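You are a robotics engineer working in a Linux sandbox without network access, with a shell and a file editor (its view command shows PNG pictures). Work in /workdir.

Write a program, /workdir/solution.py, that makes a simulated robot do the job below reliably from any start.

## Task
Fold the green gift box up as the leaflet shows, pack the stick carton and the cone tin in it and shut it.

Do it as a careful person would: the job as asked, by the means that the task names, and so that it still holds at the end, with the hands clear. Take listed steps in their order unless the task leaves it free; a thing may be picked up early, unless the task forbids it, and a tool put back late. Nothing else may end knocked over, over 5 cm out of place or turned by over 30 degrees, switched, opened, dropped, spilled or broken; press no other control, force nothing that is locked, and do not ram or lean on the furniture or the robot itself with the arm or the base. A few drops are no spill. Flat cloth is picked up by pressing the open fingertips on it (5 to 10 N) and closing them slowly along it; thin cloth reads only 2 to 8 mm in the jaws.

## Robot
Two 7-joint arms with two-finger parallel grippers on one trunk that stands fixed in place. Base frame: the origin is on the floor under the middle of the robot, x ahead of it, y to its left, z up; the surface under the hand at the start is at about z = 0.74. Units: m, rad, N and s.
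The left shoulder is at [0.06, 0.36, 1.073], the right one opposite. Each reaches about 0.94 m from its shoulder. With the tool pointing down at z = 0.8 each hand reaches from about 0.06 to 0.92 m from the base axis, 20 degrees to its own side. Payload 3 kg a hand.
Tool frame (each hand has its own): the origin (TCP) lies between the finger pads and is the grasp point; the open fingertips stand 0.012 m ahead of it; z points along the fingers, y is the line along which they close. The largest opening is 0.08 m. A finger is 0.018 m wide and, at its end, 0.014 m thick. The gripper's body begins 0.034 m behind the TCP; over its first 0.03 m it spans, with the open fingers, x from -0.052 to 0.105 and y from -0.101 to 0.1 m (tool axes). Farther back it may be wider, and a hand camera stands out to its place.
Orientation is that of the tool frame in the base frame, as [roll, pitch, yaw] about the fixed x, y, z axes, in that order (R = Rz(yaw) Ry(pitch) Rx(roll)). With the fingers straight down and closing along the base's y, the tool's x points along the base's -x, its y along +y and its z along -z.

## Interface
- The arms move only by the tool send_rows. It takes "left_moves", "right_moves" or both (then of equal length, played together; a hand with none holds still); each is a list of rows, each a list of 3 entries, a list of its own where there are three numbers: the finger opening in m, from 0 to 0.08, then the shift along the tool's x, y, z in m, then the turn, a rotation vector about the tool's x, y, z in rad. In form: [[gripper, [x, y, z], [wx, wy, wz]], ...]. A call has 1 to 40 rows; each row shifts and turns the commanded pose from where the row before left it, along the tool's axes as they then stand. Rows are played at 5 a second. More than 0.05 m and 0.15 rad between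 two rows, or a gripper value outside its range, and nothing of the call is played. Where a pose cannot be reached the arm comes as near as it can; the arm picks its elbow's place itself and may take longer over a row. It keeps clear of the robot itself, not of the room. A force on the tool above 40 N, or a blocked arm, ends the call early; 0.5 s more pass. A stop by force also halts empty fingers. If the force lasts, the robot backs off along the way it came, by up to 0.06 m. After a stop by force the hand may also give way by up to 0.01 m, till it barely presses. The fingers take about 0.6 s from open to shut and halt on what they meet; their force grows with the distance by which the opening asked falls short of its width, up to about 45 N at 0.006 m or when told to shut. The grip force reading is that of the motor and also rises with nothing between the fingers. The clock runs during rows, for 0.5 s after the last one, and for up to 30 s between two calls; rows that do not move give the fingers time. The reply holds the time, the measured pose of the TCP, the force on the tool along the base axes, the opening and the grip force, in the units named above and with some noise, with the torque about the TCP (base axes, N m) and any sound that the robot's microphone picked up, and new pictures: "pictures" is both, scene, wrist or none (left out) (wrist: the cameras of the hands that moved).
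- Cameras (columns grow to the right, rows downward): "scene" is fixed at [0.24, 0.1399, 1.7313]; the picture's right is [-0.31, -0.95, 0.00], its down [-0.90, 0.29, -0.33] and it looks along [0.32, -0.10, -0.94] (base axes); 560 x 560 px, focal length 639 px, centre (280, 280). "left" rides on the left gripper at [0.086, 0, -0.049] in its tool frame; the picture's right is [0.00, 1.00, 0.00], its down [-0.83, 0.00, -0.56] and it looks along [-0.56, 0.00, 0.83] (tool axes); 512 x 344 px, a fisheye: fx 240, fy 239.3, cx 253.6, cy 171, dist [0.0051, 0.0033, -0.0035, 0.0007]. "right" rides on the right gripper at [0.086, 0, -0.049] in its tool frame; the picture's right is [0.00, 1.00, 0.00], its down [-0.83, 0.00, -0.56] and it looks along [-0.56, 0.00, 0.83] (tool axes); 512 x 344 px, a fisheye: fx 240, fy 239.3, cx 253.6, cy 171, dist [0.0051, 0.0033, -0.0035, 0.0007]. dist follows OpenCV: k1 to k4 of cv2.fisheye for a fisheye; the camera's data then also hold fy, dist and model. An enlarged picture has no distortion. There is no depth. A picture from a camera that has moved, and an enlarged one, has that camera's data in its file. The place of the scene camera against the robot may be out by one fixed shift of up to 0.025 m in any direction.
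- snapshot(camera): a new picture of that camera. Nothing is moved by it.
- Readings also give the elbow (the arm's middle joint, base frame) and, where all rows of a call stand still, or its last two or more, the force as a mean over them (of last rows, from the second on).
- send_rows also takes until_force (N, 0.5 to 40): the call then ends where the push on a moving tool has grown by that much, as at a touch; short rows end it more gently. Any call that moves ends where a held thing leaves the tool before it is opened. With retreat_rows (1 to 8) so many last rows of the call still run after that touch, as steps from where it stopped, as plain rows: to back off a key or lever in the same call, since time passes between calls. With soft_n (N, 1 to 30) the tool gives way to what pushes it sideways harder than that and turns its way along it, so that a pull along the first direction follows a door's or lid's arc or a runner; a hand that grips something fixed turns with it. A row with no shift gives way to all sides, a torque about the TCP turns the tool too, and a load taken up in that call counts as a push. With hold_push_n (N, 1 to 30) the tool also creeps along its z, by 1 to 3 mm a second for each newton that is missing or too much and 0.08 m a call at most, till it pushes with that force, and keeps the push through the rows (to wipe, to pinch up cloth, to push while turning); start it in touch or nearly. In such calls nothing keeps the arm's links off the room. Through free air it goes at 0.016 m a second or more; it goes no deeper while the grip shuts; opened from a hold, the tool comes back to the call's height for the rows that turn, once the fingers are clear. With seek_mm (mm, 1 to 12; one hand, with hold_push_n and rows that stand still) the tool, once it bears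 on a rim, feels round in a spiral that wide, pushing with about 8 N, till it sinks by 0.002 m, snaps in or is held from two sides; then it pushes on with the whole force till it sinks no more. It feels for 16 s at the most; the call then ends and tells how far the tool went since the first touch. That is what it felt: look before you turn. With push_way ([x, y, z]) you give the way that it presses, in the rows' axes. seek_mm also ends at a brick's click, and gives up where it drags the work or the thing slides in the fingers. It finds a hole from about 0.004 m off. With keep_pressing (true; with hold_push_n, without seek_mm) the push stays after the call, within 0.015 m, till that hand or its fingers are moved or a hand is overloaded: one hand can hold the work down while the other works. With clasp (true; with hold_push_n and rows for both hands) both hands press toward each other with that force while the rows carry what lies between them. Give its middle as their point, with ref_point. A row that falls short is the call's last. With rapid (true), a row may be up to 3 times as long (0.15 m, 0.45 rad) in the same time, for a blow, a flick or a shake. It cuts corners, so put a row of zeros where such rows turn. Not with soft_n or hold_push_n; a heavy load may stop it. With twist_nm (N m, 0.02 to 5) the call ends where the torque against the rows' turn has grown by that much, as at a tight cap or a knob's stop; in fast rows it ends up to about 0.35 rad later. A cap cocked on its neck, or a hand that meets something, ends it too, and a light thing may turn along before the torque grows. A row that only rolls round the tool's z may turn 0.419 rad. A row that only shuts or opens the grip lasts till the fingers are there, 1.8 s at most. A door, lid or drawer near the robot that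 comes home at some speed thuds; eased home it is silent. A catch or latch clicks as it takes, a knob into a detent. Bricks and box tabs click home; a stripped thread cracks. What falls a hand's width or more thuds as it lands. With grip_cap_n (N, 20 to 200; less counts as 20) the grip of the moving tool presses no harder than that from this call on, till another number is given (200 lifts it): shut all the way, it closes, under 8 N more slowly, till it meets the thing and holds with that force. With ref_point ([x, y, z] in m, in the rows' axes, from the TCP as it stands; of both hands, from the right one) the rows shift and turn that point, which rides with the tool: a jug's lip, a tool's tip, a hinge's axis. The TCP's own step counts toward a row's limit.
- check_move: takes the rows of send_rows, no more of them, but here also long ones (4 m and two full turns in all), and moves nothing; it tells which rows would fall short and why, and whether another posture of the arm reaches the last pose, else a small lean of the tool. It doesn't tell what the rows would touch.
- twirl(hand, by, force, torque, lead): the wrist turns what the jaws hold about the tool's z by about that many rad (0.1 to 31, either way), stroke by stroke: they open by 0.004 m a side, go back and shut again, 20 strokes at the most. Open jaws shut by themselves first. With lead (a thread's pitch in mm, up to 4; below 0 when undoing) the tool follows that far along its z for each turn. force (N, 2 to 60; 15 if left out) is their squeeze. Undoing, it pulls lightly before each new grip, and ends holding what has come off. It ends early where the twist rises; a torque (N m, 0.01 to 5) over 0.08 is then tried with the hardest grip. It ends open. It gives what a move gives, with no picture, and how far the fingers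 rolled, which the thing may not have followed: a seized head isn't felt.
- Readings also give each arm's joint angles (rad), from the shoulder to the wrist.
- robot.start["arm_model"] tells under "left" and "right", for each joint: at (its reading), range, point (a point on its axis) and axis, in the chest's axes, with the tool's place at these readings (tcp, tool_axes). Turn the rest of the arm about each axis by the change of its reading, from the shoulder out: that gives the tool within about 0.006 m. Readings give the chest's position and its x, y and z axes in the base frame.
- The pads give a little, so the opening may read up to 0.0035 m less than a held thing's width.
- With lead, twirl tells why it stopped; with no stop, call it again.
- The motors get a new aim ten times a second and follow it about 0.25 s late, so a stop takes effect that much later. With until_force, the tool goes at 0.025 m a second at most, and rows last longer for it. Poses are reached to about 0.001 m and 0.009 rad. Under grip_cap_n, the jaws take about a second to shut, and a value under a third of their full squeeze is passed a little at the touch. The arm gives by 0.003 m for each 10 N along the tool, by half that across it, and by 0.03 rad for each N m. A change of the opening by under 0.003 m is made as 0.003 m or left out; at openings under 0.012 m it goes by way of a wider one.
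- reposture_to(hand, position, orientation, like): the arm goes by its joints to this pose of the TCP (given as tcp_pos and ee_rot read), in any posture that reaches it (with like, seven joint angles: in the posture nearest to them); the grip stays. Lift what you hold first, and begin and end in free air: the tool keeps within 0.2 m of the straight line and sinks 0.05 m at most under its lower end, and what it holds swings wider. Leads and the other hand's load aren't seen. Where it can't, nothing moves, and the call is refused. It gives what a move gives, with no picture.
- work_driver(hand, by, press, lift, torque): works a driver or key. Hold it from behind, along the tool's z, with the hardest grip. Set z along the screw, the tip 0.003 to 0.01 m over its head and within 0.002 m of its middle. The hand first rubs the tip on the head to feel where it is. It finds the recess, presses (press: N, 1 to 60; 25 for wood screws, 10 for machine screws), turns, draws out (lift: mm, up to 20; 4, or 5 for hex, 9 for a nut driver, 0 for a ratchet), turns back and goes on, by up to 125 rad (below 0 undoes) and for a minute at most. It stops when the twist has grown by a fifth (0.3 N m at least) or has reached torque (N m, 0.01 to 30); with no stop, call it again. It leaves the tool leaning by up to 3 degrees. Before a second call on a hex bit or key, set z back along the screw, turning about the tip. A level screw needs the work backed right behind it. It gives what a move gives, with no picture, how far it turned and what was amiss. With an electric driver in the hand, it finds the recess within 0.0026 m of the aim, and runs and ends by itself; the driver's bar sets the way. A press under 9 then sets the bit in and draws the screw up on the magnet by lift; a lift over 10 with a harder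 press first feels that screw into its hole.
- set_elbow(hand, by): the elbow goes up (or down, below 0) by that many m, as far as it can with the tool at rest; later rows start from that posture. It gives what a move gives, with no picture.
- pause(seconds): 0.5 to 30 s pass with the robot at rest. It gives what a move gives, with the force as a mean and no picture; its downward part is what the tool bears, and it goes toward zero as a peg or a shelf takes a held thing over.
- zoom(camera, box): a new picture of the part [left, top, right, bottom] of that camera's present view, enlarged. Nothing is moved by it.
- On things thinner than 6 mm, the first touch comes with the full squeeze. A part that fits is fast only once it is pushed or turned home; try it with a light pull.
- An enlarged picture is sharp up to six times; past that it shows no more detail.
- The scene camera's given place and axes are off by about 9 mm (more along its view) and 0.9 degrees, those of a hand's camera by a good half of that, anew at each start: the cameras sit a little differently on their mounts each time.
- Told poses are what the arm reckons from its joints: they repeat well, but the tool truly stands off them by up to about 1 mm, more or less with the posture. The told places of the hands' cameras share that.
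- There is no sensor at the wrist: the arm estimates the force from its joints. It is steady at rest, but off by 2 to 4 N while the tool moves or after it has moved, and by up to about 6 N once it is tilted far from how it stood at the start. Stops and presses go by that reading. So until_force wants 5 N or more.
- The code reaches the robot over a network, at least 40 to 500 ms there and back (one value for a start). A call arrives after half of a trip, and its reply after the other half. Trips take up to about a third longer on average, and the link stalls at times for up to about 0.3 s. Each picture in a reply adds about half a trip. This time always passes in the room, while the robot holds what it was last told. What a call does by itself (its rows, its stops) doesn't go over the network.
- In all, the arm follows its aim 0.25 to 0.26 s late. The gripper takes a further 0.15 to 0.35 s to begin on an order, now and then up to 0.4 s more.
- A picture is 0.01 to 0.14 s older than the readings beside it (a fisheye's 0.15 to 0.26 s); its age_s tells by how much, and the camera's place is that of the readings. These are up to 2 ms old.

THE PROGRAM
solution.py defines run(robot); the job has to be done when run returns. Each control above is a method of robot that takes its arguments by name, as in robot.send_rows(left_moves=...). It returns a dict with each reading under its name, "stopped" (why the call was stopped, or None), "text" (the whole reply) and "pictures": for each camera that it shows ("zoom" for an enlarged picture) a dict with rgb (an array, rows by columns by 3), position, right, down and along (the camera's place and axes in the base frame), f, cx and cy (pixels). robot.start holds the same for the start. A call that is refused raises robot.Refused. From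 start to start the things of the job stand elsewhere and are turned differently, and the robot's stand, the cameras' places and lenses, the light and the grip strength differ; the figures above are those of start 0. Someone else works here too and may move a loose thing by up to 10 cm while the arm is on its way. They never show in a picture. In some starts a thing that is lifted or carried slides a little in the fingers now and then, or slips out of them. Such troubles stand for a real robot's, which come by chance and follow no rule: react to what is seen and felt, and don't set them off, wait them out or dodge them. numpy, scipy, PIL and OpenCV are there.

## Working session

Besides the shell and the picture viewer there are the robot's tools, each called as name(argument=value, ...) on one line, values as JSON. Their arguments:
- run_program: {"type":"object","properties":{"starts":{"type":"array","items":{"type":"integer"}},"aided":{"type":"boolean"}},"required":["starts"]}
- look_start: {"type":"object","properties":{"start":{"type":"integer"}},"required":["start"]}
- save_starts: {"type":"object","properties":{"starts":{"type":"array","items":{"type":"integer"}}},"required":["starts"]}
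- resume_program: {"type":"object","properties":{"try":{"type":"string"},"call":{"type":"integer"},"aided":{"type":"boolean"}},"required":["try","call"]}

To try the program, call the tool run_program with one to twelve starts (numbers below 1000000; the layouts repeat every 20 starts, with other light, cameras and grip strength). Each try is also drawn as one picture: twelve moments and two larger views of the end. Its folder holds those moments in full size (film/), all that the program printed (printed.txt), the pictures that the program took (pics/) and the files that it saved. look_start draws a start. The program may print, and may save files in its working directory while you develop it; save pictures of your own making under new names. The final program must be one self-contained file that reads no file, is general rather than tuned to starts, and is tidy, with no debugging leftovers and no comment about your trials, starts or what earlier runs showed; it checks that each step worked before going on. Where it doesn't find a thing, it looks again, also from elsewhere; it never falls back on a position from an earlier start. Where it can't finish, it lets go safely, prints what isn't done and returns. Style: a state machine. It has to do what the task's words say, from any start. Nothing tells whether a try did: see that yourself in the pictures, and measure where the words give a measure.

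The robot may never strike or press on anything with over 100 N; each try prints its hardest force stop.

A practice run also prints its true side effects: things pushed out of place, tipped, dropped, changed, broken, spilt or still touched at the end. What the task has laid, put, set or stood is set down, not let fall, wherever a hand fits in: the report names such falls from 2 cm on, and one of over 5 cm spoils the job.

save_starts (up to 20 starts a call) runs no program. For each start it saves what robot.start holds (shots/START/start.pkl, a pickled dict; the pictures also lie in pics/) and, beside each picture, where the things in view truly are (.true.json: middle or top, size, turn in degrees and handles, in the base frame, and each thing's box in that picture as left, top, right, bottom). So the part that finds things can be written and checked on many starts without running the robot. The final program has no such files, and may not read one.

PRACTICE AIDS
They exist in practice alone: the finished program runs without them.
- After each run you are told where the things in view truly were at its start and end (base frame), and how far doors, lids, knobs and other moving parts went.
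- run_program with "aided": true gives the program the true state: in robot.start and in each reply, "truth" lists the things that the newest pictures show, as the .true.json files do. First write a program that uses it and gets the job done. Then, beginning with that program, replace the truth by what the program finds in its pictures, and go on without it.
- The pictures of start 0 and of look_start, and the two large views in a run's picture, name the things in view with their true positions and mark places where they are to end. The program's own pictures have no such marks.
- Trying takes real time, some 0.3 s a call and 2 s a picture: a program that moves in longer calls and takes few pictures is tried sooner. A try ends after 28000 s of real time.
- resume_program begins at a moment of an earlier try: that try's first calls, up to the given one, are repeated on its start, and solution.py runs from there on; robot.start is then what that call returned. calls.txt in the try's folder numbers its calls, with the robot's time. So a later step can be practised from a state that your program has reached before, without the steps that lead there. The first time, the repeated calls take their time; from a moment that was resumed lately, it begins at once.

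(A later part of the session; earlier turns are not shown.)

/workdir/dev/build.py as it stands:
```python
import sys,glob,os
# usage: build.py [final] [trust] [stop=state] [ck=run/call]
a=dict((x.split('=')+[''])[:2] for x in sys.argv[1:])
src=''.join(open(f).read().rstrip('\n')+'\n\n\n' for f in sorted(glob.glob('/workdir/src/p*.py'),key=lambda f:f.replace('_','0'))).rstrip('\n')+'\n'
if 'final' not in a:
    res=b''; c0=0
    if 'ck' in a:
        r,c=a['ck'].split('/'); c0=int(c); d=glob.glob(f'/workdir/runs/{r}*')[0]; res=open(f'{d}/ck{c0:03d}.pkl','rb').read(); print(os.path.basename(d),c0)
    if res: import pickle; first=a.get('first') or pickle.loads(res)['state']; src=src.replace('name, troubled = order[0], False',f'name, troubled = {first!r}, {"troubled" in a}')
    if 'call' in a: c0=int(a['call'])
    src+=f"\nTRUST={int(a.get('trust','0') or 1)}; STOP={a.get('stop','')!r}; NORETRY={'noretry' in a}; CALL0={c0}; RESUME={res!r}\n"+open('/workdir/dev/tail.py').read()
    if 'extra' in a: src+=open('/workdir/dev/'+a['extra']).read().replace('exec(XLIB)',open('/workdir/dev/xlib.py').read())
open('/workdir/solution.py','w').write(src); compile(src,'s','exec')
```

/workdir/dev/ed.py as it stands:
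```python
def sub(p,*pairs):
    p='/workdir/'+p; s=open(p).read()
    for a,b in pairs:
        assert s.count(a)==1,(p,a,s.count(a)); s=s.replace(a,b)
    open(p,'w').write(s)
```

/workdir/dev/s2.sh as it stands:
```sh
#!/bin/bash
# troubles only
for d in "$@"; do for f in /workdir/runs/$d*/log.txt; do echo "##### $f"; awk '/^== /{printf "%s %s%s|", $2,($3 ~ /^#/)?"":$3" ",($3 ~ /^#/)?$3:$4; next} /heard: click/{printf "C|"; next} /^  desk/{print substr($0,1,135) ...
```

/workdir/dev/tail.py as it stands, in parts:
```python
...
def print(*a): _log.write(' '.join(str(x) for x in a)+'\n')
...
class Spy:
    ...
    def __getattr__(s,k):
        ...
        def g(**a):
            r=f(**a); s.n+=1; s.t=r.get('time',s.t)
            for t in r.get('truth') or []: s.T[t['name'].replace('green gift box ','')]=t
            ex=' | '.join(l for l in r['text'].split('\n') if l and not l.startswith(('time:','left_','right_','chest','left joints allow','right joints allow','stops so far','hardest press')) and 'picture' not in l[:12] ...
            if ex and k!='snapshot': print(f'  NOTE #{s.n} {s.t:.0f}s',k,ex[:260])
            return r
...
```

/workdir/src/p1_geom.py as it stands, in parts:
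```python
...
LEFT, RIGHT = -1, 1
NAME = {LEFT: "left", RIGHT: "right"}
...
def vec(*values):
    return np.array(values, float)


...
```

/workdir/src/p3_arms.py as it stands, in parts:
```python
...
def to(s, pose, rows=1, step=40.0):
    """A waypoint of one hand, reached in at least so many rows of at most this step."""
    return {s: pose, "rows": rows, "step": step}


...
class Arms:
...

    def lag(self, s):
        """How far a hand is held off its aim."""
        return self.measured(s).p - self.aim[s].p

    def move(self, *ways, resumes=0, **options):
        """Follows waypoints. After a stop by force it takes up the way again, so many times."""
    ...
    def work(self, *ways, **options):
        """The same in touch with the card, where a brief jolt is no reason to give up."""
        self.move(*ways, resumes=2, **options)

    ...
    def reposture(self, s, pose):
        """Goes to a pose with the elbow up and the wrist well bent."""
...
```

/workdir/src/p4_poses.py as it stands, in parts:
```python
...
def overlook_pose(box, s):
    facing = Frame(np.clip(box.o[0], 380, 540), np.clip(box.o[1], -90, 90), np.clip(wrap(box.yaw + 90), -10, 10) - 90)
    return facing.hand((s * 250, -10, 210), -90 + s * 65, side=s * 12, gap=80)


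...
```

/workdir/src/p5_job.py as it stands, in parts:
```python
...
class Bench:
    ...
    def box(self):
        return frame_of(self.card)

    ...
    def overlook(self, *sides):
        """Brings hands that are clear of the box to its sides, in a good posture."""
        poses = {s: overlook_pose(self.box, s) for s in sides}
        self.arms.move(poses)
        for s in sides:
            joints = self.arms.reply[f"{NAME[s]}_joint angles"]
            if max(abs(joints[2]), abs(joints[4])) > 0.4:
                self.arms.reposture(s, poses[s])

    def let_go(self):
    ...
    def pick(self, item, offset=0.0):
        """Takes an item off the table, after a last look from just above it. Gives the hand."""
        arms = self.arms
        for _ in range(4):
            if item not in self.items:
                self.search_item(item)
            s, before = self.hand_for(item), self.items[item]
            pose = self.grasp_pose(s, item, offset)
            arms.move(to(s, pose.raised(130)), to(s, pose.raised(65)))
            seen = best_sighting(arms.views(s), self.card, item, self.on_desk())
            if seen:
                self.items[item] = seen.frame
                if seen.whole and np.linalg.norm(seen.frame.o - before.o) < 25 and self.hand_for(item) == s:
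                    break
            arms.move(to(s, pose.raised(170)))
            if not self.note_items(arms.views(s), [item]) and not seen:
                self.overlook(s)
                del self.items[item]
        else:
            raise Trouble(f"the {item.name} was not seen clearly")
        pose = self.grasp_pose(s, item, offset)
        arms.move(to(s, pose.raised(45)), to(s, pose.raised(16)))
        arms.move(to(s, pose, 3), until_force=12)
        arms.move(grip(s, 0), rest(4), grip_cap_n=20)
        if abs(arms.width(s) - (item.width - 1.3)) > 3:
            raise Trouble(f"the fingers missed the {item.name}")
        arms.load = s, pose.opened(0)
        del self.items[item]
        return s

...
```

```bash
cd /workdir && grep -v "hardest press" runs/105_start11/log.txt | sed -n 1,14p | cut -c1-250; grep -E " (pick|let_go|set_down|put)" runs/105_start11/moves.txt | head -12 | sed -e 's/ l \[.* r \[/ r [/' | cut -c1-150; grep -iE "moved|someone|side eff|hardest" runs/105_start11/printed.txt | head
```

```text
== survey #0 0s
== align #12 18s
  desk [ 348. -534.  822.  -24.] card [477.   71.3 -64.3] {'stick carton': (array([467., 430.]), -42), 'cone tin': (array([ 541., -267.]), 63)} [ 2.1 -6.3 -4.9  0.1  0.5 -0.4  0.2 -0.7  0. ] [ 1.9 -2.9 -5.2  0.1 -0.5 -0.1 -0.2  0.7  0. ]
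  NOTE #27 49s send_rows stopped in row 3 (right hand): the force on the tool passed its limit at 40 N (the readings are from after the stop); the commanded pose is now the measured one
  at align:1328 > clear_room:1316 > park:1229 > pick:1188 > move:748
  #30 true {'x': 476.3, 'y': 70.6, 'yaw': -64.1} {'stick carton': [469.0, 465.0, 9.0], 'cone tin': [492.0, -219.0, 9.0]}
align: a hand met something
  look #35 56s ag 0.97 at [477.1  70.8 -64.3] cpu 0.3 err [0.1 0.7] -0.3 
== align #36 57s
  look #53 80s ag 0.96 at [477.3  71.9 -64.2] cpu 0.2 err [-0.8  1.5] -0.2 
  look #58 92s ag 0.94 at [431.1 -38.4 -89.6] cpu 0.2 err [-0.7  2.2] -0.1 
== crease #61 99s
  look #63 99s ag 0.98 at [429.5 -39.  -89.6] cpu 0.3 err [-0.   0.5] -0.2 
  look #67 107s ag 0.96 at [428.7 -38.8 -89.6] cpu 0.3 err [-0.4 -0.1] -0.1 
#13 26s pick:1174 r [489. -90. 202.] e[ 0.3 -0.2 -0.3] F[ 0. -1. -3.] w80.0 j[ 0.5  0.1 -0.   2.3  0.2  0.9  0.4]
#15 27s pick:1187 r [489. -90. 202.] e[-0.1  0.  -0.2] F[-0. -1. -1.] w80.0 j[ 0.5  0.1 -0.   2.3  0.2  0.9  0.4]
#16 28s pick:1188 r [489. -90. 202.] e[ 0.2  0.2 -0.3] F[-1. -0. -1.] w80.0 j[ 0.5  0.1 -0.   2.3  0.2  0.9  0.4]
#17 32s pick:1189 r [489. -90. 202.] e[ 0.2  0.2 -0.3] F[-1. -0. -1.] w80.0 j[ 0.5  0.1 -0.   2.3  0.2  0.9  0.4]
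#18 35s set_down:1206 r [489. -90. 202.] e[ 0.3  0.1 -0.3] F[-1. -2. -2.] w80.0 j[ 0.5  0.1 -0.   2.3  0.2  0.9  0.4]
#19 37s put:1199 r [489. -90. 202.] e[ 0.3  0.1 -0.3] F[-1. -1. -2.] w80.0 j[ 0.5  0.1 -0.   2.3  0.2  0.9  0.4]
#20 39s put:1200 r [489. -90. 202.] e[ 0.4  0.1 -0.3] F[-1. -2. -2.] w80.0 j[ 0.5  0.1 -0.   2.3  0.2  0.9  0.4]
#24 47s pick:1174 r [ 541. -267.   86.] e[-0.4  0.2  0.1] F[ 1. -2. -1.] w80.0 j[ 0.4  0.3 -0.2  2.4  0.1  0.4 -0.7]
#26 48s pick:1187 r [ 541. -269.   37.] e[ 0.1  0.4 -0.4] F[ 0. -2. -1.] w80.0 j[ 0.3  0.4 -0.1  2.4  0.2  0.3 -0.7]
#27 49s pick:1188 r [ 542. -268.   30.] e[0. 0. 0.] F[ 0. -3.  1.] w80.0 j[ 0.3  0.5 -0.1  2.4  0.2  0.3 -0.7]
#31 53s let_go:1034 r [ 542. -268.  260.] e[-1.2  1.  -0.2] F[-1. -3.  0.] w80.0 j[ 0.3 -0.1 -0.2  2.4 -0.   0.9 -0.6]
#37 60s pick:1174 r [ 541. -269.   86.] e[-0.2  0.1 -0.9] F[ 1. -2. -2.] w80.0 j[ 0.4  0.3 -0.2  2.4  0.1  0.4 -0.7]
```

```bash
cd /workdir && sed -n 110,330p src/p6_steps.py
```

```text
        off = abs(goal.local(self.box.o))
        if off[0] > 15 or off[1] > 10 or abs(wrap(self.box.yaw - goal.yaw)) > 4:
            return "align"

    def feel_front_edge(self, table):
        """Pushes the left fingers against the front wall's edge; notes how far back it truly lies."""
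        arms, box = self.arms, self.box
        arms.work(to(LEFT, front_pose(box, -120.7, table + 0.4)))
        for push in (3, 6):
            arms.work(to(LEFT, front_pose(box, push - 116.7, table), step=1.2), rest())
            resisted = -arms.lag(LEFT) @ box.R[:, 1]
            if resisted > 1.5:
                self.edge_error = push - resisted
                return
        raise Trouble("the front edge was not felt")

    def reach_front(self, y, lean):
        """Pins the card with the right hand and brings the left one to the table before it."""
        arms, box = self.arms, self.box
        if outward_turn(RIGHT, arms.aim[RIGHT]) < 150:
            arms.move({RIGHT: box.hand((140, y + 30, 150), 10, gap=70), LEFT: front_pose(box, -140, 130)})
        arms.move({RIGHT: pin_pose(box, y, lean).raised(65), LEFT: front_pose(box, -140, 80)})
        self.look(*NAME)
        if not self.stands_at(box, 15):
            raise Trouble("the card was moved")
        self.pin(RIGHT, pin_pose(self.box, y, lean), 11, -4)
        self.expect({"back": self.card.get("back", 0) + self.card.pop("pitch", 0)}, 3)
        self.slack.pop("pitch", None)
        arms.move(to(LEFT, front_pose(self.box, -135, 50)))
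        self.look(LEFT)
        box = self.box
        arms.move(to(LEFT, front_pose(box, -123, 14)))
        return self.touch_table(lambda s, z: front_pose(box, -122, z), [LEFT])[LEFT] - 0.1

    def crease(self):
        """Creases the back hinge by tipping the base up, so that the lid's end will stand off the table."""
        arms = self.arms
        if self.card.get("pitch", 0) > 9:
            return "front wall"
        if not self.stands_at(self.first_place(), 24):
            return "align"
        self.make_room()
        table = self.reach_front(70, 25)
        self.feel_front_edge(table)
        box, hinge = self.box, vec(56.5 + self.edge_error, table + 1.5)

        def pose(angle, squeeze):
            wall = cs(angle + ramp(angle, (0, 22, 30), (0, 9, 10)))
            edge = hinge + (113 * cs(angle) + (60.2 - squeeze) * wall) * (-1, 1) - 1.5 * wall[::-1]
            return front_pose(box, *edge, ramp(angle, (12, 45), (0, 20)))

        angles = (0, 0.3, 0.8, 1.5, 2.5, 4, 6, 8, 10, 12.5, 15, 17.5, 20, 22.5, 25, 28, 31, 34, 37, 40, 44, 48, 52)
        arms.work(*through(LEFT, (pose(a, ramp(a, (0, 8), (3, 4.3))) for a in angles)), rest(6),
                  *through(LEFT, (pose(44, 2), pose(36, 0), pose(28, -6), front_pose(box, -135, 90, 10))))
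        self.unpin(RIGHT, pin_pose(box, 70, 25), 60)
        self.expect({"pitch": 16}, 3)
        self.expect({"back": 0, "front": 0}, 2)
        self.check("crease", 9)

    def front(self):
        """Raises the front wall, in two pushes, and overbends it till it stays upright."""
        arms = self.arms
        table = self.reach_front(14, 26)
        box, flat = self.box, self.card["front"] < 8
        if flat:
            self.feel_front_edge(table)
        arc = front_edge_arc(box, self.edge_error - 56.5, table)
        if flat:
            angles = (0, 1, 2.5, 4.5, 7, 10, 13, 16, 20, 24, 28, 32, 36, 39)
            arms.work(*through(LEFT, (arc(a, ramp(a, (0, 15), (3.5, 5)), 0, ramp(a, (7, 39), (0, 12))) for a in angles)),
                      rest(5), *through(LEFT, (arc(30, 3, 0, 9), arc(18, 0, 0, 4), arc(12, -4, 0, 4))))
        arms.work(to(LEFT, front_pose(box, -130, 20, 4)))
        self.unpin(RIGHT, pin_pose(box, 14), 12)
        self.pin(RIGHT, pin_pose(box, 32), 8, -1.5)

        harder = 0 if flat else min(self.tries["front wall"] - 1, 2)

        def pose(a):
            squeeze = ramp(a, (11, 18, 30, 45, 70), (1.5 + harder, 2.5 + harder, 1.5 + harder, 0.5, 0))
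            return arc(a, squeeze, ramp(a, (35, 70), (8, 12)), ramp(a, (12, 50, 90, 145, 159), (0, 24, 32, 32, 30)))

        angles = (13, 16, 20, 25, 30, 36, 43, 51, 60, 70, 81, 92, 103, 113, 122, 129, 135, 140, 144, 148, 152, 156, 159)
        arms.work(*through(LEFT, (front_pose(box, -122, table + 4, 2), arc(11, -3, 8), arc(11, 0, 8))),
                  to(LEFT, pose(11), 2), *through(LEFT, map(pose, angles)))
        arms.wait(20)
        arms.work(*through(LEFT, map(pose, (148, 135, 120, 105, 90, 78))),
                  *through(LEFT, (front_pose(box, -95, 55, 22), front_pose(box, -110, 130, 10))))
        self.expect({"front": 91, "left front ear": -33, "right front ear": -33}, 5)
        self.look(*NAME, scan=STATES["front wall"].folds)
        self.unpin(RIGHT, pin_pose(box, 32), 110)
        self.expect({"pitch": self.card["back"], "back": 0}, 3)
        self.require("front", 85)

    def back(self):
        """Raises the back wall by the lid's end and overbends it till it stays upright."""
        arms, box = self.arms, self.box

        def pin_at():
            return self.box.hand((-203, 0, 3), 180, gap=72)

        arms.move({RIGHT: rear_pose(box, 200, 240 if self.card["back"] > 30 else 170), LEFT: pin_at().raised(150)})
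        arms.reposture(LEFT, pin_at().raised(130))
        arms.move({RIGHT: rear_pose(box, 286, 110), LEFT: pin_at().raised(70)})
        self.look(*NAME)
        if not self.stands_at(box, 15):
            raise Trouble("the card was moved")
        pinned = pin_at()
        arms.move(to(LEFT, pinned.raised(45)))
        self.pin(LEFT, pinned, 8, 1.5)
        self.expect({"back": self.card["back"] + self.card.pop("pitch", 0)}, 3)
        self.slack.pop("pitch", None)
        self.look(*NAME)
        box = self.box

        def behind(angle, radius, lean):
            lid = cs(angle + ramp(radius, (61, 130, 200), (0, 6, 9.5)))
            spot = (56.5, 1.5) + min(radius, 61.2) * cs(angle) + max(radius - 61.2, 0) * lid + 1.5 * lid[::-1] * (1, -1)
            return rear_pose(box, *spot, lean)

        def at_end(angle):
            lean, flap = ramp(angle, (16, 24, 50, 70), (0, 8, 28, 42)), angle + ramp(angle, (18, 45), (0, 9))
            end = (56.5, 1.5) + 61.2 * cs(angle) + 163.9 * cs(flap) + 1.5 * cs(flap)[::-1] * (1, -1)
            return rear_pose(box, *(end - ramp(angle, (25, 55), (24, 15)) * cs(min(lean, 90 - flap))[::-1]), lean)

        arms.move(to(RIGHT, rear_pose(box, 286, 70)), to(RIGHT, rear_pose(box, 284, 40)))
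        arms.work(to(RIGHT, at_end(16), 3), *through(RIGHT, map(at_end, range(19, 65, 3))),
                  *through(RIGHT, (behind(a, 210, ramp(a, (64, 72), (38, 42))) for a in range(68, 105, 4))),
                  *through(RIGHT, (behind(104 + (210 - r) / 40, r, 42) for r in range(195, 40, -15))), rest(),
                  *through(RIGHT, (behind(a, 48, ramp(a, (114, 134), (40, 36)))
                                   for a in (114, 121, 128, 134, 139, 142, 145, 148, 151, 154, 156))))
        arms.wait(15)
        arms.work(*through(RIGHT, (behind(140, 48, 36), behind(120, 48, 38), behind(100, 48, 43),
                                   rear_pose(box, 110, 50, 45), rear_pose(box, 170, 60, 30))))
        self.unpin(LEFT, pinned, 90)
        arms.move({RIGHT: box.hand((210, 190, 130), 45, -10, 10, 80), LEFT: overlook_pose(box, LEFT)},
                  to(RIGHT, box.hand((260, 110, 150), 0, -6, 15)))
        self.overlook(*NAME)
        self.expect({"back": 85, "lid": 0, "left back ear": -8, "right back ear": -8}, 4)
        self.check("back wall", 70)

    def ears(self, s):
        """Folds both ears on one side in while the other hand holds the box."""
        arms = self.arms
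        self.make_room()
        held = self.hold_front(-s)
        self.look(s)
        for wall in ("back", "front"):
            name, box, angle = f"{NAME[s]} {wall} ear", self.box, min(self.card[wall] + 2, 90)
            if self.card[name] > 60:
                continue

            def pose(a):
                return ear_pose(box, s, wall, angle, a)

            if wall == "back":
                arms.move(to(s, box.hand((s * 260, 110, 130), -90 + s * 90, -6, s * 20, 80)))
            first = 1.3 * min(self.card[name], 0) - 9
            arms.move(*through(s, (pose(first - 7).drawn_back(110), pose(first - 2).drawn_back(30), pose(first))))
            last, stays = ((130, 135, 138), 72) if wall == "back" else ((131, 139, 146, 150, 152), 82)
            angles = (*np.arange(first + 12, 24, 8), 28, 40, 53, 67, 82, 96, 110, 121, *last)
            arms.work(*through(s, map(pose, angles)), rest(14),
                      *through(s, map(pose, (130, 112, 94, 75, 55, 40))), to(s, pose(40).drawn_back(100)))
            self.expect({name: stays}, 4)
        self.overlook(s)
        self.release_front(-s, held)
        self.overlook(-s)
        self.check(f"{NAME[s]} ears", 50)

    def lift_side(self, s, held):
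        """Tips the box by its lid to get the fingers under a side flap that lies flat."""
        box = self.box

        def holder(radius, roll=0.0):
            return {-s: tuck_grip_pose(held, -s, 90, radius, 0, roll)}

        self.arms.work(to(s, side_pose(box, s, 250, 30, 30)) | holder(203, 8.5),
                       to(s, side_pose(box, s, 230, 18, 30), 2), to(s, raising_pose(box, s, 0, 8.5), 3), rest(3),
                       *(to(s, raising_pose(box, s, 24 * t, 8.5 * (1 - t))) | holder(203, 8.5 * (1 - t))
                         for t in np.linspace(0.1, 1, 10)), holder(199.5) | rest(2), rest())

    def fold_side(self, s, held):
        """Stands a side flap upright and folds it in over the ears with the back of one finger."""
        arms, box = self.arms, self.box
        arms.move(to(s, side_pose(box, s, 260, 100, 20)))
        if self.card.get(f"{NAME[s]} outer", 0) < 25:
            self.lift_side(s, held)
        else:
            arms.work(to(s, side_pose(box, s, 260, 30, 30)), to(s, raising_pose(box, s, 24), step=10))
        arms.work(*through(s, (raising_pose(box, s, a) for a in (27, 30, 34, 39, 44, 50, 56, 61, 66, 71, 76, 81, 86, 89))),
                  rest(3), *through(s, (folding_pose(box, s, *FOLD_OVER[0], gap) for gap in range(8, 65, 8))), rest(4))
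        arms.work(*through(s, (folding_pose(box, s, *spot) for spot in FOLD_OVER[1:]), step=6), rest(2))

    def gather_side(self, s):
        """Takes a side flap that has sprung half open between the fingers again."""
        box = self.box
        poses = [gathering_pose(box, s, a, ramp(a, (40, 89), (46, 34))) for a in np.linspace(36, 89, 12)]
        self.arms.move(to(s, poses[0].drawn_back(150)), to(s, poses[0].drawn_back(100)))
        self.arms.work(to(s, poses[0], step=10), *through(s, poses[1:]), rest(2),
                       *through(s, (gathering_pose(box, s, 89, lean) for lean in (28, 21, 14, 7, 0))),
                       to(s, box.hand((s * 90, -8, 24)), step=5))

    def lock_side(self, s):
        """Pinches the two walls together and presses their top with the palm; tells whether the tabs clicked."""
        arms, box, clicks = self.arms, self.box, self.arms.clicks

        def astride(x, z, gap, rows=1):
            return to(s, box.hand((s * x, -8, z), gap=gap), rows)

        def squeeze():
            wide = arms.width(s) + 8
            arms.work(astride(103, 24, wide), rest(2), astride(103, 28, wide), rest(2), astride(103, 28, 0), rest(4))

        def press(depth):
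            arms.work(astride(104, 24, 13), rest(3), astride(104, depth, 13, 6), rest(2))

        def press_pinched(depth):
            arms.work(astride(104, depth, 0), rest(3), astride(104, depth, 13), rest(3), astride(104, 12, 13, 2), rest(2))

        arms.work(astride(100, 24, 35), rest(2), astride(101, 24, 20), rest(3), astride(103, 24, 0), rest(4))
        caught = arms.width(s) > 6
        self.expect({f"{NAME[s]} outer": 50, f"{NAME[s]} top": 45 * caught, f"{NAME[s]} inner": 55 * caught}, 6)
```

```bash
cd /workdir && sed -n 330,560p src/p6_steps.py
```

```text
        self.expect({f"{NAME[s]} outer": 50, f"{NAME[s]} top": 45 * caught, f"{NAME[s]} inner": 55 * caught}, 6)
        for attempt in range(4 * caught):
            if attempt or arms.width(s) > 10.5:
                squeeze()
            if 6 < arms.width(s) < 12:
                press(14)
                for depth in (15, 13.5):
                    if arms.clicks == clicks:
                        press_pinched(depth)
            if arms.clicks > clicks:
                arms.work(astride(104, 10, 13, 3), rest(2))
                break
        arms.work(astride(104, 20, 50), rest(3), astride(104, 130, 50))
        return arms.clicks > clicks

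    def side(self, s):
        """Raises a side flap, folds it in over the ears and presses it till its tabs click home."""
        name = NAME[s]
        self.make_room()
        self.draw_near()
        held = self.hold_tuck(-s)
        self.look(s)
        if self.card.get(f"{name} inner", 0) > 25 and self.card[f"{name} outer"] > 25:
            self.gather_side(s)
        else:
            self.fold_side(s, held)
        locked = self.lock_side(s)
        self.overlook(s)
        self.release_tuck(-s, held)
        self.overlook(-s)
        if not locked:
            raise Trouble(f"the {name} side did not lock")
        self.expect({f"{name} outer": 89.5, f"{name} top": 88.5, f"{name} inner": 91, f"{name} front ear": 89.5,
                     f"{name} back ear": 89.5, "front": 89, "back": 89.5, "lid": 0}, 1.0)
        self.look(*NAME)

    def pack_tin(self):
        """Sets the tin down in a front corner, out of the carton's way."""
        arms = self.arms
        corner = -self.hand_for(CARTON) if CARTON in self.items else RIGHT
        s = self.pick(TIN)
        box = self.box
        spot = box.hand((corner * 42, -19, 14.5), side=-corner * 7, gap=0)
        arms.move(to(s, arms.aim[s].raised(100)), to(s, box.hand((s * 270, -40, 120))),
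                  to(s, box.hand((corner * 42, -40, 115))), to(s, spot.raised(80)), to(s, spot.raised(15)),
                  to(s, spot, 4), rest())
        self.put(60, spot.raised(115))
        self.overlook(s)
        self.look(*NAME)
        if CARTON not in self.items:
            return "inspection"

    def pack_carton(self):
        """Rests the carton's far end on the base and lets the other end down."""
        arms = self.arms
        s = self.pick(CARTON, 60)
        box = self.box
        spot = carton_pose(box, s, 0)
        above = spot.moved(box.R @ (0, -20, 110))
        arms.move(to(s, arms.aim[s].raised(140)), to(s, box.tool((s * 200, -60, 200), attitude(90 - s * 90, 10))),
                  to(s, above), to(s, spot.raised(30)), to(s, spot, 6), rest())
        self.put(44, above)
        self.overlook(s)
        self.look(*NAME)

    def inspect(self):
        """Looks into the box: both items must lie in it, clear of where the lid's flaps come down."""
        arms, views = self.arms, []
        for s in NAME:
            arms.move(to(s, self.box.hand((s * 150, -40, 240), -90 + s * 90, gap=80)),
                      to(s, self.box.hand((-s * 50, -30, 240), -90 + s * 90, side=-s * 10)))
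            views += arms.views(s)
            inside = footprint(self.box, (-105, -58), (105, 58))
            seen = {item: best_sighting(views, self.card, item, inside, CARD) for item in (TIN, CARTON)}
            arms.move(to(s, self.box.hand((s * 150, -40, 240), -90 + s * 90)))
            self.overlook(s)
            if all(sighting and sighting.whole for sighting in seen.values()):
                break
        for item, state in ((TIN, "tin"), (CARTON, "carton")):
            if not seen[item]:
                return state
            self.items.pop(item, None)
        if self.tries["inspection"] < 5 and any(self.straighten(item, seen[item].frame) for item in seen):
            return "inspection"

    def straighten(self, item, lying):
        """Drags an item by its top if it lies too near the front or a side; tells whether it did."""
        box, way = self.box, cs(wrap(lying.yaw - self.box.yaw, 180))
        middle = box.local(lying.o)[:2]
        half = abs(way) * (item.length - item.width) / 2 + item.width / 2
        if item is CARTON:
            half = (abs(way) * item.length + abs(way[::-1]) * item.width) / 2
        if abs(middle[0]) + half[0] < 87 and middle[1] - half[1] > -51:
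            return False
        shift = middle.clip(half - (80, 43), (80, 55) - half) - middle
        s = LEFT if middle[0] < 0 else RIGHT
        spot = middle + way * np.clip(s * 40 - middle[0] - shift[0] / 2, *vec(-0.4, 0.4) * item.length)
        self.arms.move(to(s, box.hand((s * 200, -40, 150), gap=0)), to(s, dragging_pose(box, s, spot, 120)),
                       to(s, dragging_pose(box, s, spot, 28)))
        self.arms.work(to(s, dragging_pose(box, s, spot, 19.5), 4), rest(),
                       to(s, dragging_pose(box, s, spot + shift, 19.5), step=3), rest(),
                       to(s, dragging_pose(box, s, spot + shift, 25), 2), to(s, dragging_pose(box, s, spot, 120)),
                       to(s, box.hand((s * 200, -40, 150))))
        self.overlook(s)
        return True

    def wing(self, s):
        """Overbends a wing of the lid, so that it will pass inside the side wall."""
        arms, name = self.arms, f"{NAME[s]} wing"
        self.draw_near()
        held = self.hold_tuck(-s)
        self.look(s)
        box = self.box

        def pose(a):
            return wing_pose(box, s, a)

        arms.move(to(s, box.hand((s * 260, 60, 190), -90 + s * 70, gap=0)),
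                  *through(s, (pose(-35).drawn_back(90), pose(-30).drawn_back(30), pose(-25))))
        arms.work(*through(s, map(pose, (-5, 3, 10, 18, 28, 40, 53, 67, 82, 96, 110, 121, 130, 137, 144, 151, 158, 165))))
        arms.wait(6)
        arms.work(*through(s, map(pose, (145, 125, 105, 85, 65, 45))), to(s, pose(45).drawn_back(100)))
        self.overlook(s)
        self.release_tuck(-s, held)
        self.overlook(-s)
        self.expect({name: 96}, 4)
        self.check(name, 72)

    def tuck(self):
        """Creases the tuck flap while the left hand holds the side wall."""
        self.draw_near()
        arms, box, first = self.arms, self.box, self.card.get("tuck", 0)
        wall = box.hand((-105.2, -28, 46), fwd=25)
        clear = wall.raised(20).drawn_back(90)
        arms.move({LEFT: box.hand((-190, -55, 180), -100, 12, gap=50), RIGHT: box.hand((220, 30, 270), 0, 0, 20, 60)},
                  to(LEFT, clear), to(LEFT, wall.drawn_back(35)), to(LEFT, wall, step=20))
        self.pinch(LEFT, 9.5)
        arms.work(to(LEFT, wall.raised(-2), 2), rest())
        arms.move(*through(RIGHT, (box.hand((200, 56, 280), 180, 0, 35), crease_pose(box, first).drawn_back(70))),
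                  to(RIGHT, crease_pose(box, first), step=25))
        self.pinch(RIGHT, CARD)
        angles = [a for a in (3, 7, 12, 18, 24, 31, 38, 45, 51, 57, 63, 68, 73, 78) if a > first]
        arms.work(to(RIGHT, crease_pose(box, first, down=2), 2),
                  *through(RIGHT, (crease_pose(box, a, down=2) for a in angles)))
        arms.wait(4)
        arms.work(*through(RIGHT, (crease_pose(box, a, down=ramp(a, (52, 78), (0, 2))) for a in (72, 65, 58, 52, 46))),
                  rest(2), grip(RIGHT, 40), rest(2), to(RIGHT, crease_pose(box, 46).drawn_back(70)))
        arms.work(to(LEFT, wall, 2), grip(LEFT, 50), rest(2), to(LEFT, wall.drawn_back(35)), to(LEFT, clear))
        self.overlook(*NAME)
        self.expect({"tuck": 43}, 4)
        self.check("tuck flap", 28)

    def shut(self):
        """Bends the tuck flap under with one finger, leads it in behind the front wall and presses the lid home."""
        if self.card["lid"] < 10:
            self.draw_near()
        arms, box, lid, tuck = self.arms, self.box, max(self.card["lid"], 0), self.card["tuck"] - 4
        gap, radius = 36.6, 76.8

        def tucking(lid, tuck, gap=60.0):
            return lid_pose(box, tucking_spot(lid, tuck, max(0, lid - 31)), max(0, lid - 31), gap)

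        def pressing(lid, lean=0.0, gap=gap + 24):
            return pressing_pose(box, lid, radius, lean, gap)

        arms.move({RIGHT: box.hand((200, 10, 260), -10, gap=60), LEFT: steadying_pose(box, 0).drawn_back(110)},
                  to(LEFT, steadying_pose(box, 0).drawn_back(25)))
        arms.work(*through(LEFT, (steadying_pose(box, -6), steadying_pose(box, -2))), rest(),
                  to(LEFT, steadying_pose(box, 5.5), 6), rest(2))
        if not 2.5 < arms.lag(LEFT)[2] < 10:
            raise Trouble("the fingertips did not land on the side")
        if lid < 66:
            arms.move(*through(RIGHT, (tucking(lid, tuck).raised(50), tucking(lid, tuck).raised(5))))
            bends = [(max(a, lid), max(b, tuck)) for a, b in LID_WAY]
            arms.work(*through(RIGHT, (tucking(*bend) for bend in bends[:8]), step=6), rest(2),
                      *through(RIGHT, (tucking(*bends[7], g) for g in (52, 45, gap))), rest(4))
            arms.work(*through(RIGHT, (tucking(*bend, gap) for bend in bends[8:]), step=6), rest(3))
            arms.work(*through(RIGHT, (pressing(max(66.5, 66 + i), 30 - 5 * i, gap + 4 * i) for i in range(7))), rest(2))
        else:
            arms.move(to(RIGHT, pressing(66).raised(60)), to(RIGHT, pressing(66)))
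        arms.work(*through(RIGHT, map(pressing, (74, 77, 80, 83, 86, 88, 90, 91, 92.4))), rest(12))
        blocked = arms.lag(RIGHT)[2] > 3.5
        arms.work(*through(RIGHT, map(pressing, (88, 84, 80, 70))), to(RIGHT, pressing(70).raised(120)))
        arms.work(to(LEFT, steadying_pose(box, -3), 4), to(LEFT, steadying_pose(box, -3).drawn_back(110)))
        self.overlook(*NAME)
        if blocked:
            raise Trouble("the lid does not go home")
        self.expect({"lid": 90, "tuck": 90}, 1.5)
        self.check("lid", 82)


State = namedtuple("State", "action folds tries retry", defaults=({}, 3, None))
EAR_RANGE = (-40, 100)
STATES = {
    "survey": State(Job.survey),
    "align": State(Job.align, tries=9),
    "crease": State(Job.crease, {"pitch": (0, 30)}, 5),
    "front wall": State(Job.front, {"front": (0, 105)}, 4),
    "back wall": State(Job.back, {"back": (0, 100)}, 4),
    "right ears": State(lambda job: job.ears(RIGHT), {"right back ear": EAR_RANGE, "right front ear": EAR_RANGE}),
    "left ears": State(lambda job: job.ears(LEFT), {"left back ear": EAR_RANGE, "left front ear": EAR_RANGE}),
    "left side": State(lambda job: job.side(LEFT), {"left outer": (0, 90)}, 5),
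    "right side": State(lambda job: job.side(RIGHT), {"right outer": (0, 90)}, 5),
    "tin": State(Job.pack_tin, tries=5, retry="inspection"),
    "carton": State(Job.pack_carton, tries=5, retry="inspection"),
    "inspection": State(Job.inspect, tries=12),
    "right wing": State(lambda job: job.wing(RIGHT), {"right wing": (0, 120)}),
    "left wing": State(lambda job: job.wing(LEFT), {"left wing": (0, 120)}),
    "tuck flap": State(Job.tuck, {"tuck": (0, 54)}),
    "lid": State(Job.shut, {"lid": (0, 92)}),
}


def run(robot):
    """Goes through the states in order, unless one names another; after trouble it tries again."""
    job, order = Job(robot), [*STATES, "done"]
    name, troubled = order[0], False
    while name != "done" and job.tries[name] < STATES[name].tries:
        state = STATES[name]
        job.tries[name] += 1
        try:
            if troubled:
                job.recover(state.folds)
            name, troubled = state.action(job) or order[order.index(name) + 1], False
        except (Trouble, robot.Refused) as trouble:
            print(f"{name}: {trouble}")
            name, troubled = state.retry or name, True
    if name != "done":
        with suppress(Trouble, robot.Refused):
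            job.let_go()
        print("Not done:", ", ".join(order[order.index(name):-1]))
```

```bash
cd /workdir && grep -v "hardest press" runs/105_start16/log.txt | sed -n '/== lid/,$p' | cut -c1-250; grep -E " shut:" runs/105_start16/moves.txt | cut -c1-260; grep -n "def steadying_pose" -B1 -A8 src/p4_poses.py; grep -n "LID_WAY" -A8 src/p4_poses.py
```

```text
== lid #266 613s
  NOTE #271 630s send_rows stopped in row 12 (left hand): the force on the tool passed its limit at 40 N (the readings are from after the stop); the commanded pose is now the measured one
  NOTE #272 632s send_rows stopped in row 8 (left hand): the force on the tool passed its limit at 40 N (the readings are from after the stop); the commanded pose is now the measured one
  NOTE #273 634s send_rows stopped in row 2 (right hand): the held thing left the tool; the commanded pose is now the measured one
  look #281 651s ag 0.98 at [474.4  52.  -86.9] cpu 1.2 err [ 0.  -0.3] 0.7 lid=nan/91 lw=95/90
END
#267 617s shut:1741 l [468. 193.  90.] e[ 0.4 -0.4  0.5] F[-0. -1.  0.] w64.0 j[ 0.6  0.3 -0.4  2.5  1.5  0.8 -2.6] r [ 506. -140.  272.] e[ 0.8 -0.2 -0.8] F[-1. -1. -1.] w59.7 j[ 0.5 -0.1 -0.   2.3 -0.   0.9 -1. ]
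#268 619s shut:1743 l [470. 173.  66.] e[0.8 1.3 4.8] F[-3.  1. 13.] w64.0 j[ 0.6  0.3 -0.4  2.5  1.6  0.8 -2.7] r [ 506. -140.  272.] e[ 0.8 -0.3 -0.7] F[-2. -0. -1.] w59.7 j[ 0.5 -0.1 -0.   2.3 -0.   0.9 -1. ]
#269 622s shut:1748 l [470. 173.  66.] e[1.3 1.  4.5] F[-4.  2. 12.] w64.0 j[ 0.6  0.3 -0.4  2.5  1.6  0.8 -2.7] r [548.  64. 226.] e[ 0.4 -0.  -1. ] F[-1.  1.  1.] w59.7 j[ 0.7  0.4  0.   1.8 -0.   0.9 -0.9]
#270 627s shut:1750 l [470. 173.  66.] e[1.4 1.2 4.3] F[-3.  2. 10.] w64.0 j[ 0.6  0.3 -0.4  2.5  1.6  0.8 -2.7] r [497.  60. 165.] e[ 1.2 -0.3  1. ] F[-2. -1.  4.] w36.7 j[ 0.7  0.4  0.   2.  -0.   0.8 -0.9]
#274 638s shut:1752 l [470. 173.  66.] e[1.  0.9 3.2] F[-1.  0.  8.] w64.0 j[ 0.6  0.3 -0.4  2.5  1.6  0.8 -2.7] r [445.  56.  95.] e[-0.9  0.2  0.6] F[-3. -2.  4.] w36.3 j[ 1.6  0.5 -0.8  2.3 -1.1  0.1  0.4]
#275 640s shut:1753 l [470. 173.  66.] e[0.6 0.7 1.7] F[-1. -0.  5.] w64.0 j[ 0.6  0.3 -0.4  2.5  1.6  0.8 -2.7] r [433.  55. 100.] e[ 0.6 -0.2  0.3] F[0. 0. 2.] w61.2 j[ 0.7  0.4  0.1  2.2 -0.1  0.5 -0.7]
#276 645s shut:1756 l [470. 173.  66.] e[0.5 0.7 1.6] F[-1. -0.  4.] w64.0 j[ 0.6  0.3 -0.4  2.5  1.6  0.8 -2.7] r [429.  54.  73.] e[-0.1  0.5  0.7] F[-2.  1.  3.] w60.8 j[ 0.7  0.5  0.1  2.2 -0.1  0.5 -0.7]
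#277 647s shut:1758 l [470. 173.  66.] e[0.5 0.5 1.6] F[-0. -0.  4.] w64.0 j[ 0.6  0.3 -0.4  2.5  1.6  0.8 -2.7] r [434.  55. 222.] e[-0.2 -0.6 -0.9] F[-2. -0. -2.] w60.8 j[ 0.6  0.2  0.2  2.2 -0.   0.8 -0.8]
#278 649s shut:1759 l [463. 254. 153.] e[-0.1  0.4 -0.5] F[-0. -2. -2.] w64.0 j[ 0.5  0.  -0.5  2.6  1.2  0.9 -2.5] r [434.  55. 222.] e[ 0.2 -0.1 -0.8] F[-2.  0. -1.] w60.8 j[ 0.6  0.2  0.2  2.2 -0.   0.8 -0.8]
152-
153:def steadying_pose(box, press):
154-    """The left fingertips on the top edge of the left side, leaning away from the lid."""
155-    return box.hand((0.4 * press - 109, 0, 63.5 - press), 180, side=-45, gap=64)
156-
157-
158-def along_lid(angle):
159-    return vec(-cs(angle)[1], cs(angle)[0])
160-
161-
163:LID_WAY = ((0, 42), (0, 52), (1, 62), (3, 72), (6, 82), (9, 92), (12, 100), (15, 106), (19, 110), (25, 114),
164-           *((lid, 118) for lid in (31, 35, 40, 45, 50, 54, 58, 61, 64, 66)))
165-
166-
167-def tucking_spot(lid, tuck, lean):
168-    """Where the front finger bears on the tuck flap, as Y and z."""
169-    flap = lid + tuck
170-    spot = LID_HINGE + 109.8 * along_lid(lid) + 33 * along_lid(flap) + 1.5 * cs(flap)
171-    return spot + (14 * (along_lid(flap) + cs(lean)) if flap < 90 + lean else 0)
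```

```bash
cd /workdir && for r in runs/105_start{6,9,11} runs/10[2-4]*; do grep -E " shut:" $r/moves.txt | sed -n 5p | sed -e 's/ l \[[^]]*\] e\[[^]]*\]/ l/' | cut -c1-220; done; grep -c "left hand): the force" runs/10[1-5]*/log.txt | tr '\n' ' '; sed -n 171,193p src/p4_poses.py; ls runs/105_start16/film
```

```text
#320 714s shut:1752 l F[-2.  3.  9.] w64.0 j[ 0.3  0.3 -0.   2.5  1.5  0.8 -2.7] r [446.  58.  95.] e[0.6 0.5 0.2] F[-4. -1.  5.] w37.8 j[ 0.8  0.4  0.1  2.2 -1.5  0.4  0.6]
#312 742s shut:1752 l F[-1.  3.  7.] w64.0 j[ 0.6  0.3 -0.3  2.5  1.6  0.8 -2.7] r [445.  61.  95.] e[0.4 0.2 0.8] F[-0. -2.  4.] w37.7 j[ 0.8  0.4  0.   2.2 -1.5  0.4  0.6]
#270 612s shut:1752 l F[ 1.  6. 11.] w64.0 j[ 0.2  0.3  0.   2.5  1.5  0.8 -2.7] r [442.  58.  95.] e[0.3 0.  0.2] F[-2. -1.  3.] w37.8 j[ 1.   0.4 -0.2  2.2 -1.4  0.4  0.6]
runs/101_start17/log.txt:0 runs/102_start17/log.txt:0 runs/103_start17/log.txt:0 runs/104_start17/log.txt:0 runs/105_start11/log.txt:0 runs/105_start16/log.txt:2 runs/105_start6/log.txt:0 runs/105_start9/log.txt:1     return spot + (14 * (along_lid(flap) + cs(lean)) if flap < 90 + lean else 0)


def lid_pose(box, spot, lean, gap):
    """The right hand with the inner edge of its front fingertip at a spot."""
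    return box.hand((0, *(spot + cs(lean) * gap / 2)), 0, lean, gap=gap)


def pressing_pose(box, lid, radius, lean, gap):
    """The same with its rear fingertip on the lid, so far from the hinge."""
    return lid_pose(box, LID_HINGE + radius * along_lid(lid) + 1.5 * cs(lid) - gap * cs(lean), lean, gap)


def dragging_pose(box, s, spot, z):
    """Shut fingertips on top of an item in the box."""
    return box.hand((*spot[:2], z), -90, ramp(spot[1], (-20, 15), (0, 24)), -s * 15, gap=0, touch=(-s * 14, -9))


def carton_pose(box, s, gap):
    """The hand that holds the carton by one end, leaning in over the front wall."""
    return box.tool((s * 46, 3, 67), attitude(90 - s * 90, 38, -s * 24), gap)


00_0s.png
01_33s.png
02_61s.png
03_88s.png
04_117s.png
05_146s.png
06_199s.png
07_276s.png
08_345s.png
09_435s.png
10_538s.png
11_651s.png
```

```bash
cd /workdir && W=200 dev/s2.sh 105_start9 | grep -B1 -A1 "the force\|left hand" | cut -c1-260 | head -12; python3 - <<'E'
exec(open('/workdir/dev/ed.py').read())
sub('src/p5_job.py',('''        poses = {s: overlook_pose(self.box, s) for s in sides}
        self.arms.move(poses)
        for s in sides:
            joints = self.arms.reply[f"{NAME[s]}_joint angles"]
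            if max(abs(joints[2]), abs(joints[4])) > 0.4:
                self.arms.reposture(s, poses[s])
''','''        arms, poses = self.arms, {s: overlook_pose(self.box, s) for s in sides}
        if RIGHT in sides and poses[RIGHT].p[0] < 450 and arms.joints(RIGHT)[2] < -0.2:
            arms.reposture(RIGHT, arms.aim[RIGHT])  # else the elbow would swing out towards the wall
        arms.move(poses)
        for s in sides:
            if max(abs(arms.joints(s)[[2, 4]])) > 0.4:
                arms.reposture(s, poses[s])
'''),("arms.move(to(s, pose, 3), until_force=12)","arms.move(to(s, pose, 7), until_force=12)"))
sub('src/p3_arms.py',('''    def lag(self, s):''','''    def joints(self, s):
        return vec(*self.reply[f"{NAME[s]}_joint angles"])

    def lag(self, s):'''),("resumes=2, **options","resumes=4, **options"))
sub('src/p4_poses.py',("np.clip(box.o[0], 380, 540)","np.clip(box.o[0], 415, 540)"))
sub('dev/tail.py',("print(f'  NOTE #{s.n} {s.t:.0f}s',k,ex[:260])","print(f'  NOTE #{s.n} {s.t:.0f}s',k,ex[:260],*([h[0]+str(vec(*r[h+'_joint angles'])) for h in('left','right')] if 'force' in ex or 'blocked' in ex else []))"))
E
grep -n "def vec" -A2 src/p1_geom.py; export OMP_NUM_THREADS=1; sed -n 60,90p dev/dry.py | cut -c1-240
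```

```text
align #27|crease #50|front wall #67|back wall #87|right ears #106|left ears #127|left side #145|
  NOTE #159 393s stopped in row 3 (left hand):  at 40 N
C|right side #168|C|tin #189|
28:def vec(*values):
29-    return np.array(values, float)
30-
    global JOB
    L=LAY[str(n)]; r=Fake(); JOB=job=Dry(r); job.card=dict(L['st']); e,foot,mid=L['desk']; foot=foot or 720; e=foot-490; end=mid-600
    job.desk=Desk(e,end,foot,end+600,footprint(WORLD,(e+5,end+5),(foot-10,end+1195))); job.items={CARTON:Frame(*L['carton']),TIN:Frame(*L['tin'])}; state='align'; r.state='survey'
    job.arms.move(both(lambda s:survey_pose(s,430,-s*170,190,0,-10,5)))
    for _ in range(40):
        if state==stop: break
        job.tries[state]+=4*(job.tries[state]>0)+1; r.state=state; order=[*STATES,'done']; state=STATES[state].action(job) or order[order.index(state)+1]
    return r
def flags(rec):
    state,fn,st,near,q=rec; o=[]
    for h,v in st.items():
        if v['j5']>2.2: o.append(f"{h[0]}:j5={v['j5']:.1f}")
        if v['dq']>.5: o.append(f"{h[0]}:dq={v['dq']:.1f}")
        if v['j4']>2.93: o.append(f"{h[0]}:j4={v['j4']:.2f}")
        if v['err']>2: o.append(f"{h[0]}:SHORT={v['err']:.0f}")
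        if abs(q[h][2])>.9: o.append(f"{h[0]}:j3={q[h][2]:.1f}")
    if near<190: o.append(f'near={near:.0f}')
    return o
if __name__=='__main__':
    if sys.argv[1]=='t': TRACE=sys.argv[4:]; EVERY=int(sys.argv[3]); dry(int(sys.argv[2]))
    elif sys.argv[1]=='v':
        r=dry(int(sys.argv[2]))
        for rec in r.rec:
            if any(a in rec[0]+rec[1] for a in sys.argv[3:]): print(rec[0],rec[1],*(f'{h[0]}{rec[4][h]}' for h in rec[2]),round(rec[3]),*flags(rec))
    else:
        for n in sys.argv[1:]:
            r=dry(int(n)); print(n,f'{r.t:.0f}s','; '.join(f'{rec[0]}/{rec[1]} '+','.join(flags(rec)) for rec in r.rec if flags(rec)))
```

```bash
cd /workdir && export OMP_NUM_THREADS=1 && timeout 500 python3 dev/dry.py 6 17 2>&1 | cut -c1-700; python3 dev/build.py trust; nproc
```

```text
6 561s align/overlook l:j4=2.96; align/align l:j4=2.94; crease/crease near=169; front wall/reach_front near=184; front wall/touch_table near=184; front wall/front near=174; front wall/front near=150; front wall/front near=156; back wall/back l:j3=-1.0; right ears/hold_front l:j4=2.94; right ears/ears r:j3=1.1; right ears/overlook r:j3=1.0; left ears/ears l:j4=2.94; carton/put l:j3=0.9; right wing/wing r:j5=2.2; tuck flap/tuck l:dq=0.6,l:j4=2.95,l:j3=2.3; tuck flap/pinch l:j3=2.3; tuck flap/tuck l:j3=2.4; tuck flap/tuck r:j5=2.6; tuck flap/tuck r:j5=2.6; tuck flap/tuck l:dq=0.6,l:j4=2.94,l:j3=1.2; tuck flap/overlook l:j4=2.95
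17 552s align/overlook l:j4=2.97; align/align l:j4=2.94; crease/reach_front l:j3=1.2; crease/crease near=168; front wall/reach_front near=182; front wall/touch_table near=181; front wall/front near=172; front wall/front near=150; front wall/front near=156; back wall/back l:j3=-1.1; right ears/hold_front l:j4=2.97; right ears/ears r:j3=1.0; left ears/ears l:j4=2.96; carton/put l:j3=1.0; right wing/wing r:j5=2.2; tuck flap/tuck l:dq=0.6,l:j4=2.96,l:j3=2.3; tuck flap/pinch l:j3=2.3; tuck flap/tuck l:j3=2.4; tuck flap/tuck r:j5=2.6; tuck flap/tuck r:j5=2.6; tuck flap/tuck l:dq=0.6,l:j4=2.96,l:j3=1.2; tuck flap/overlook l:j4=2.97
1
```

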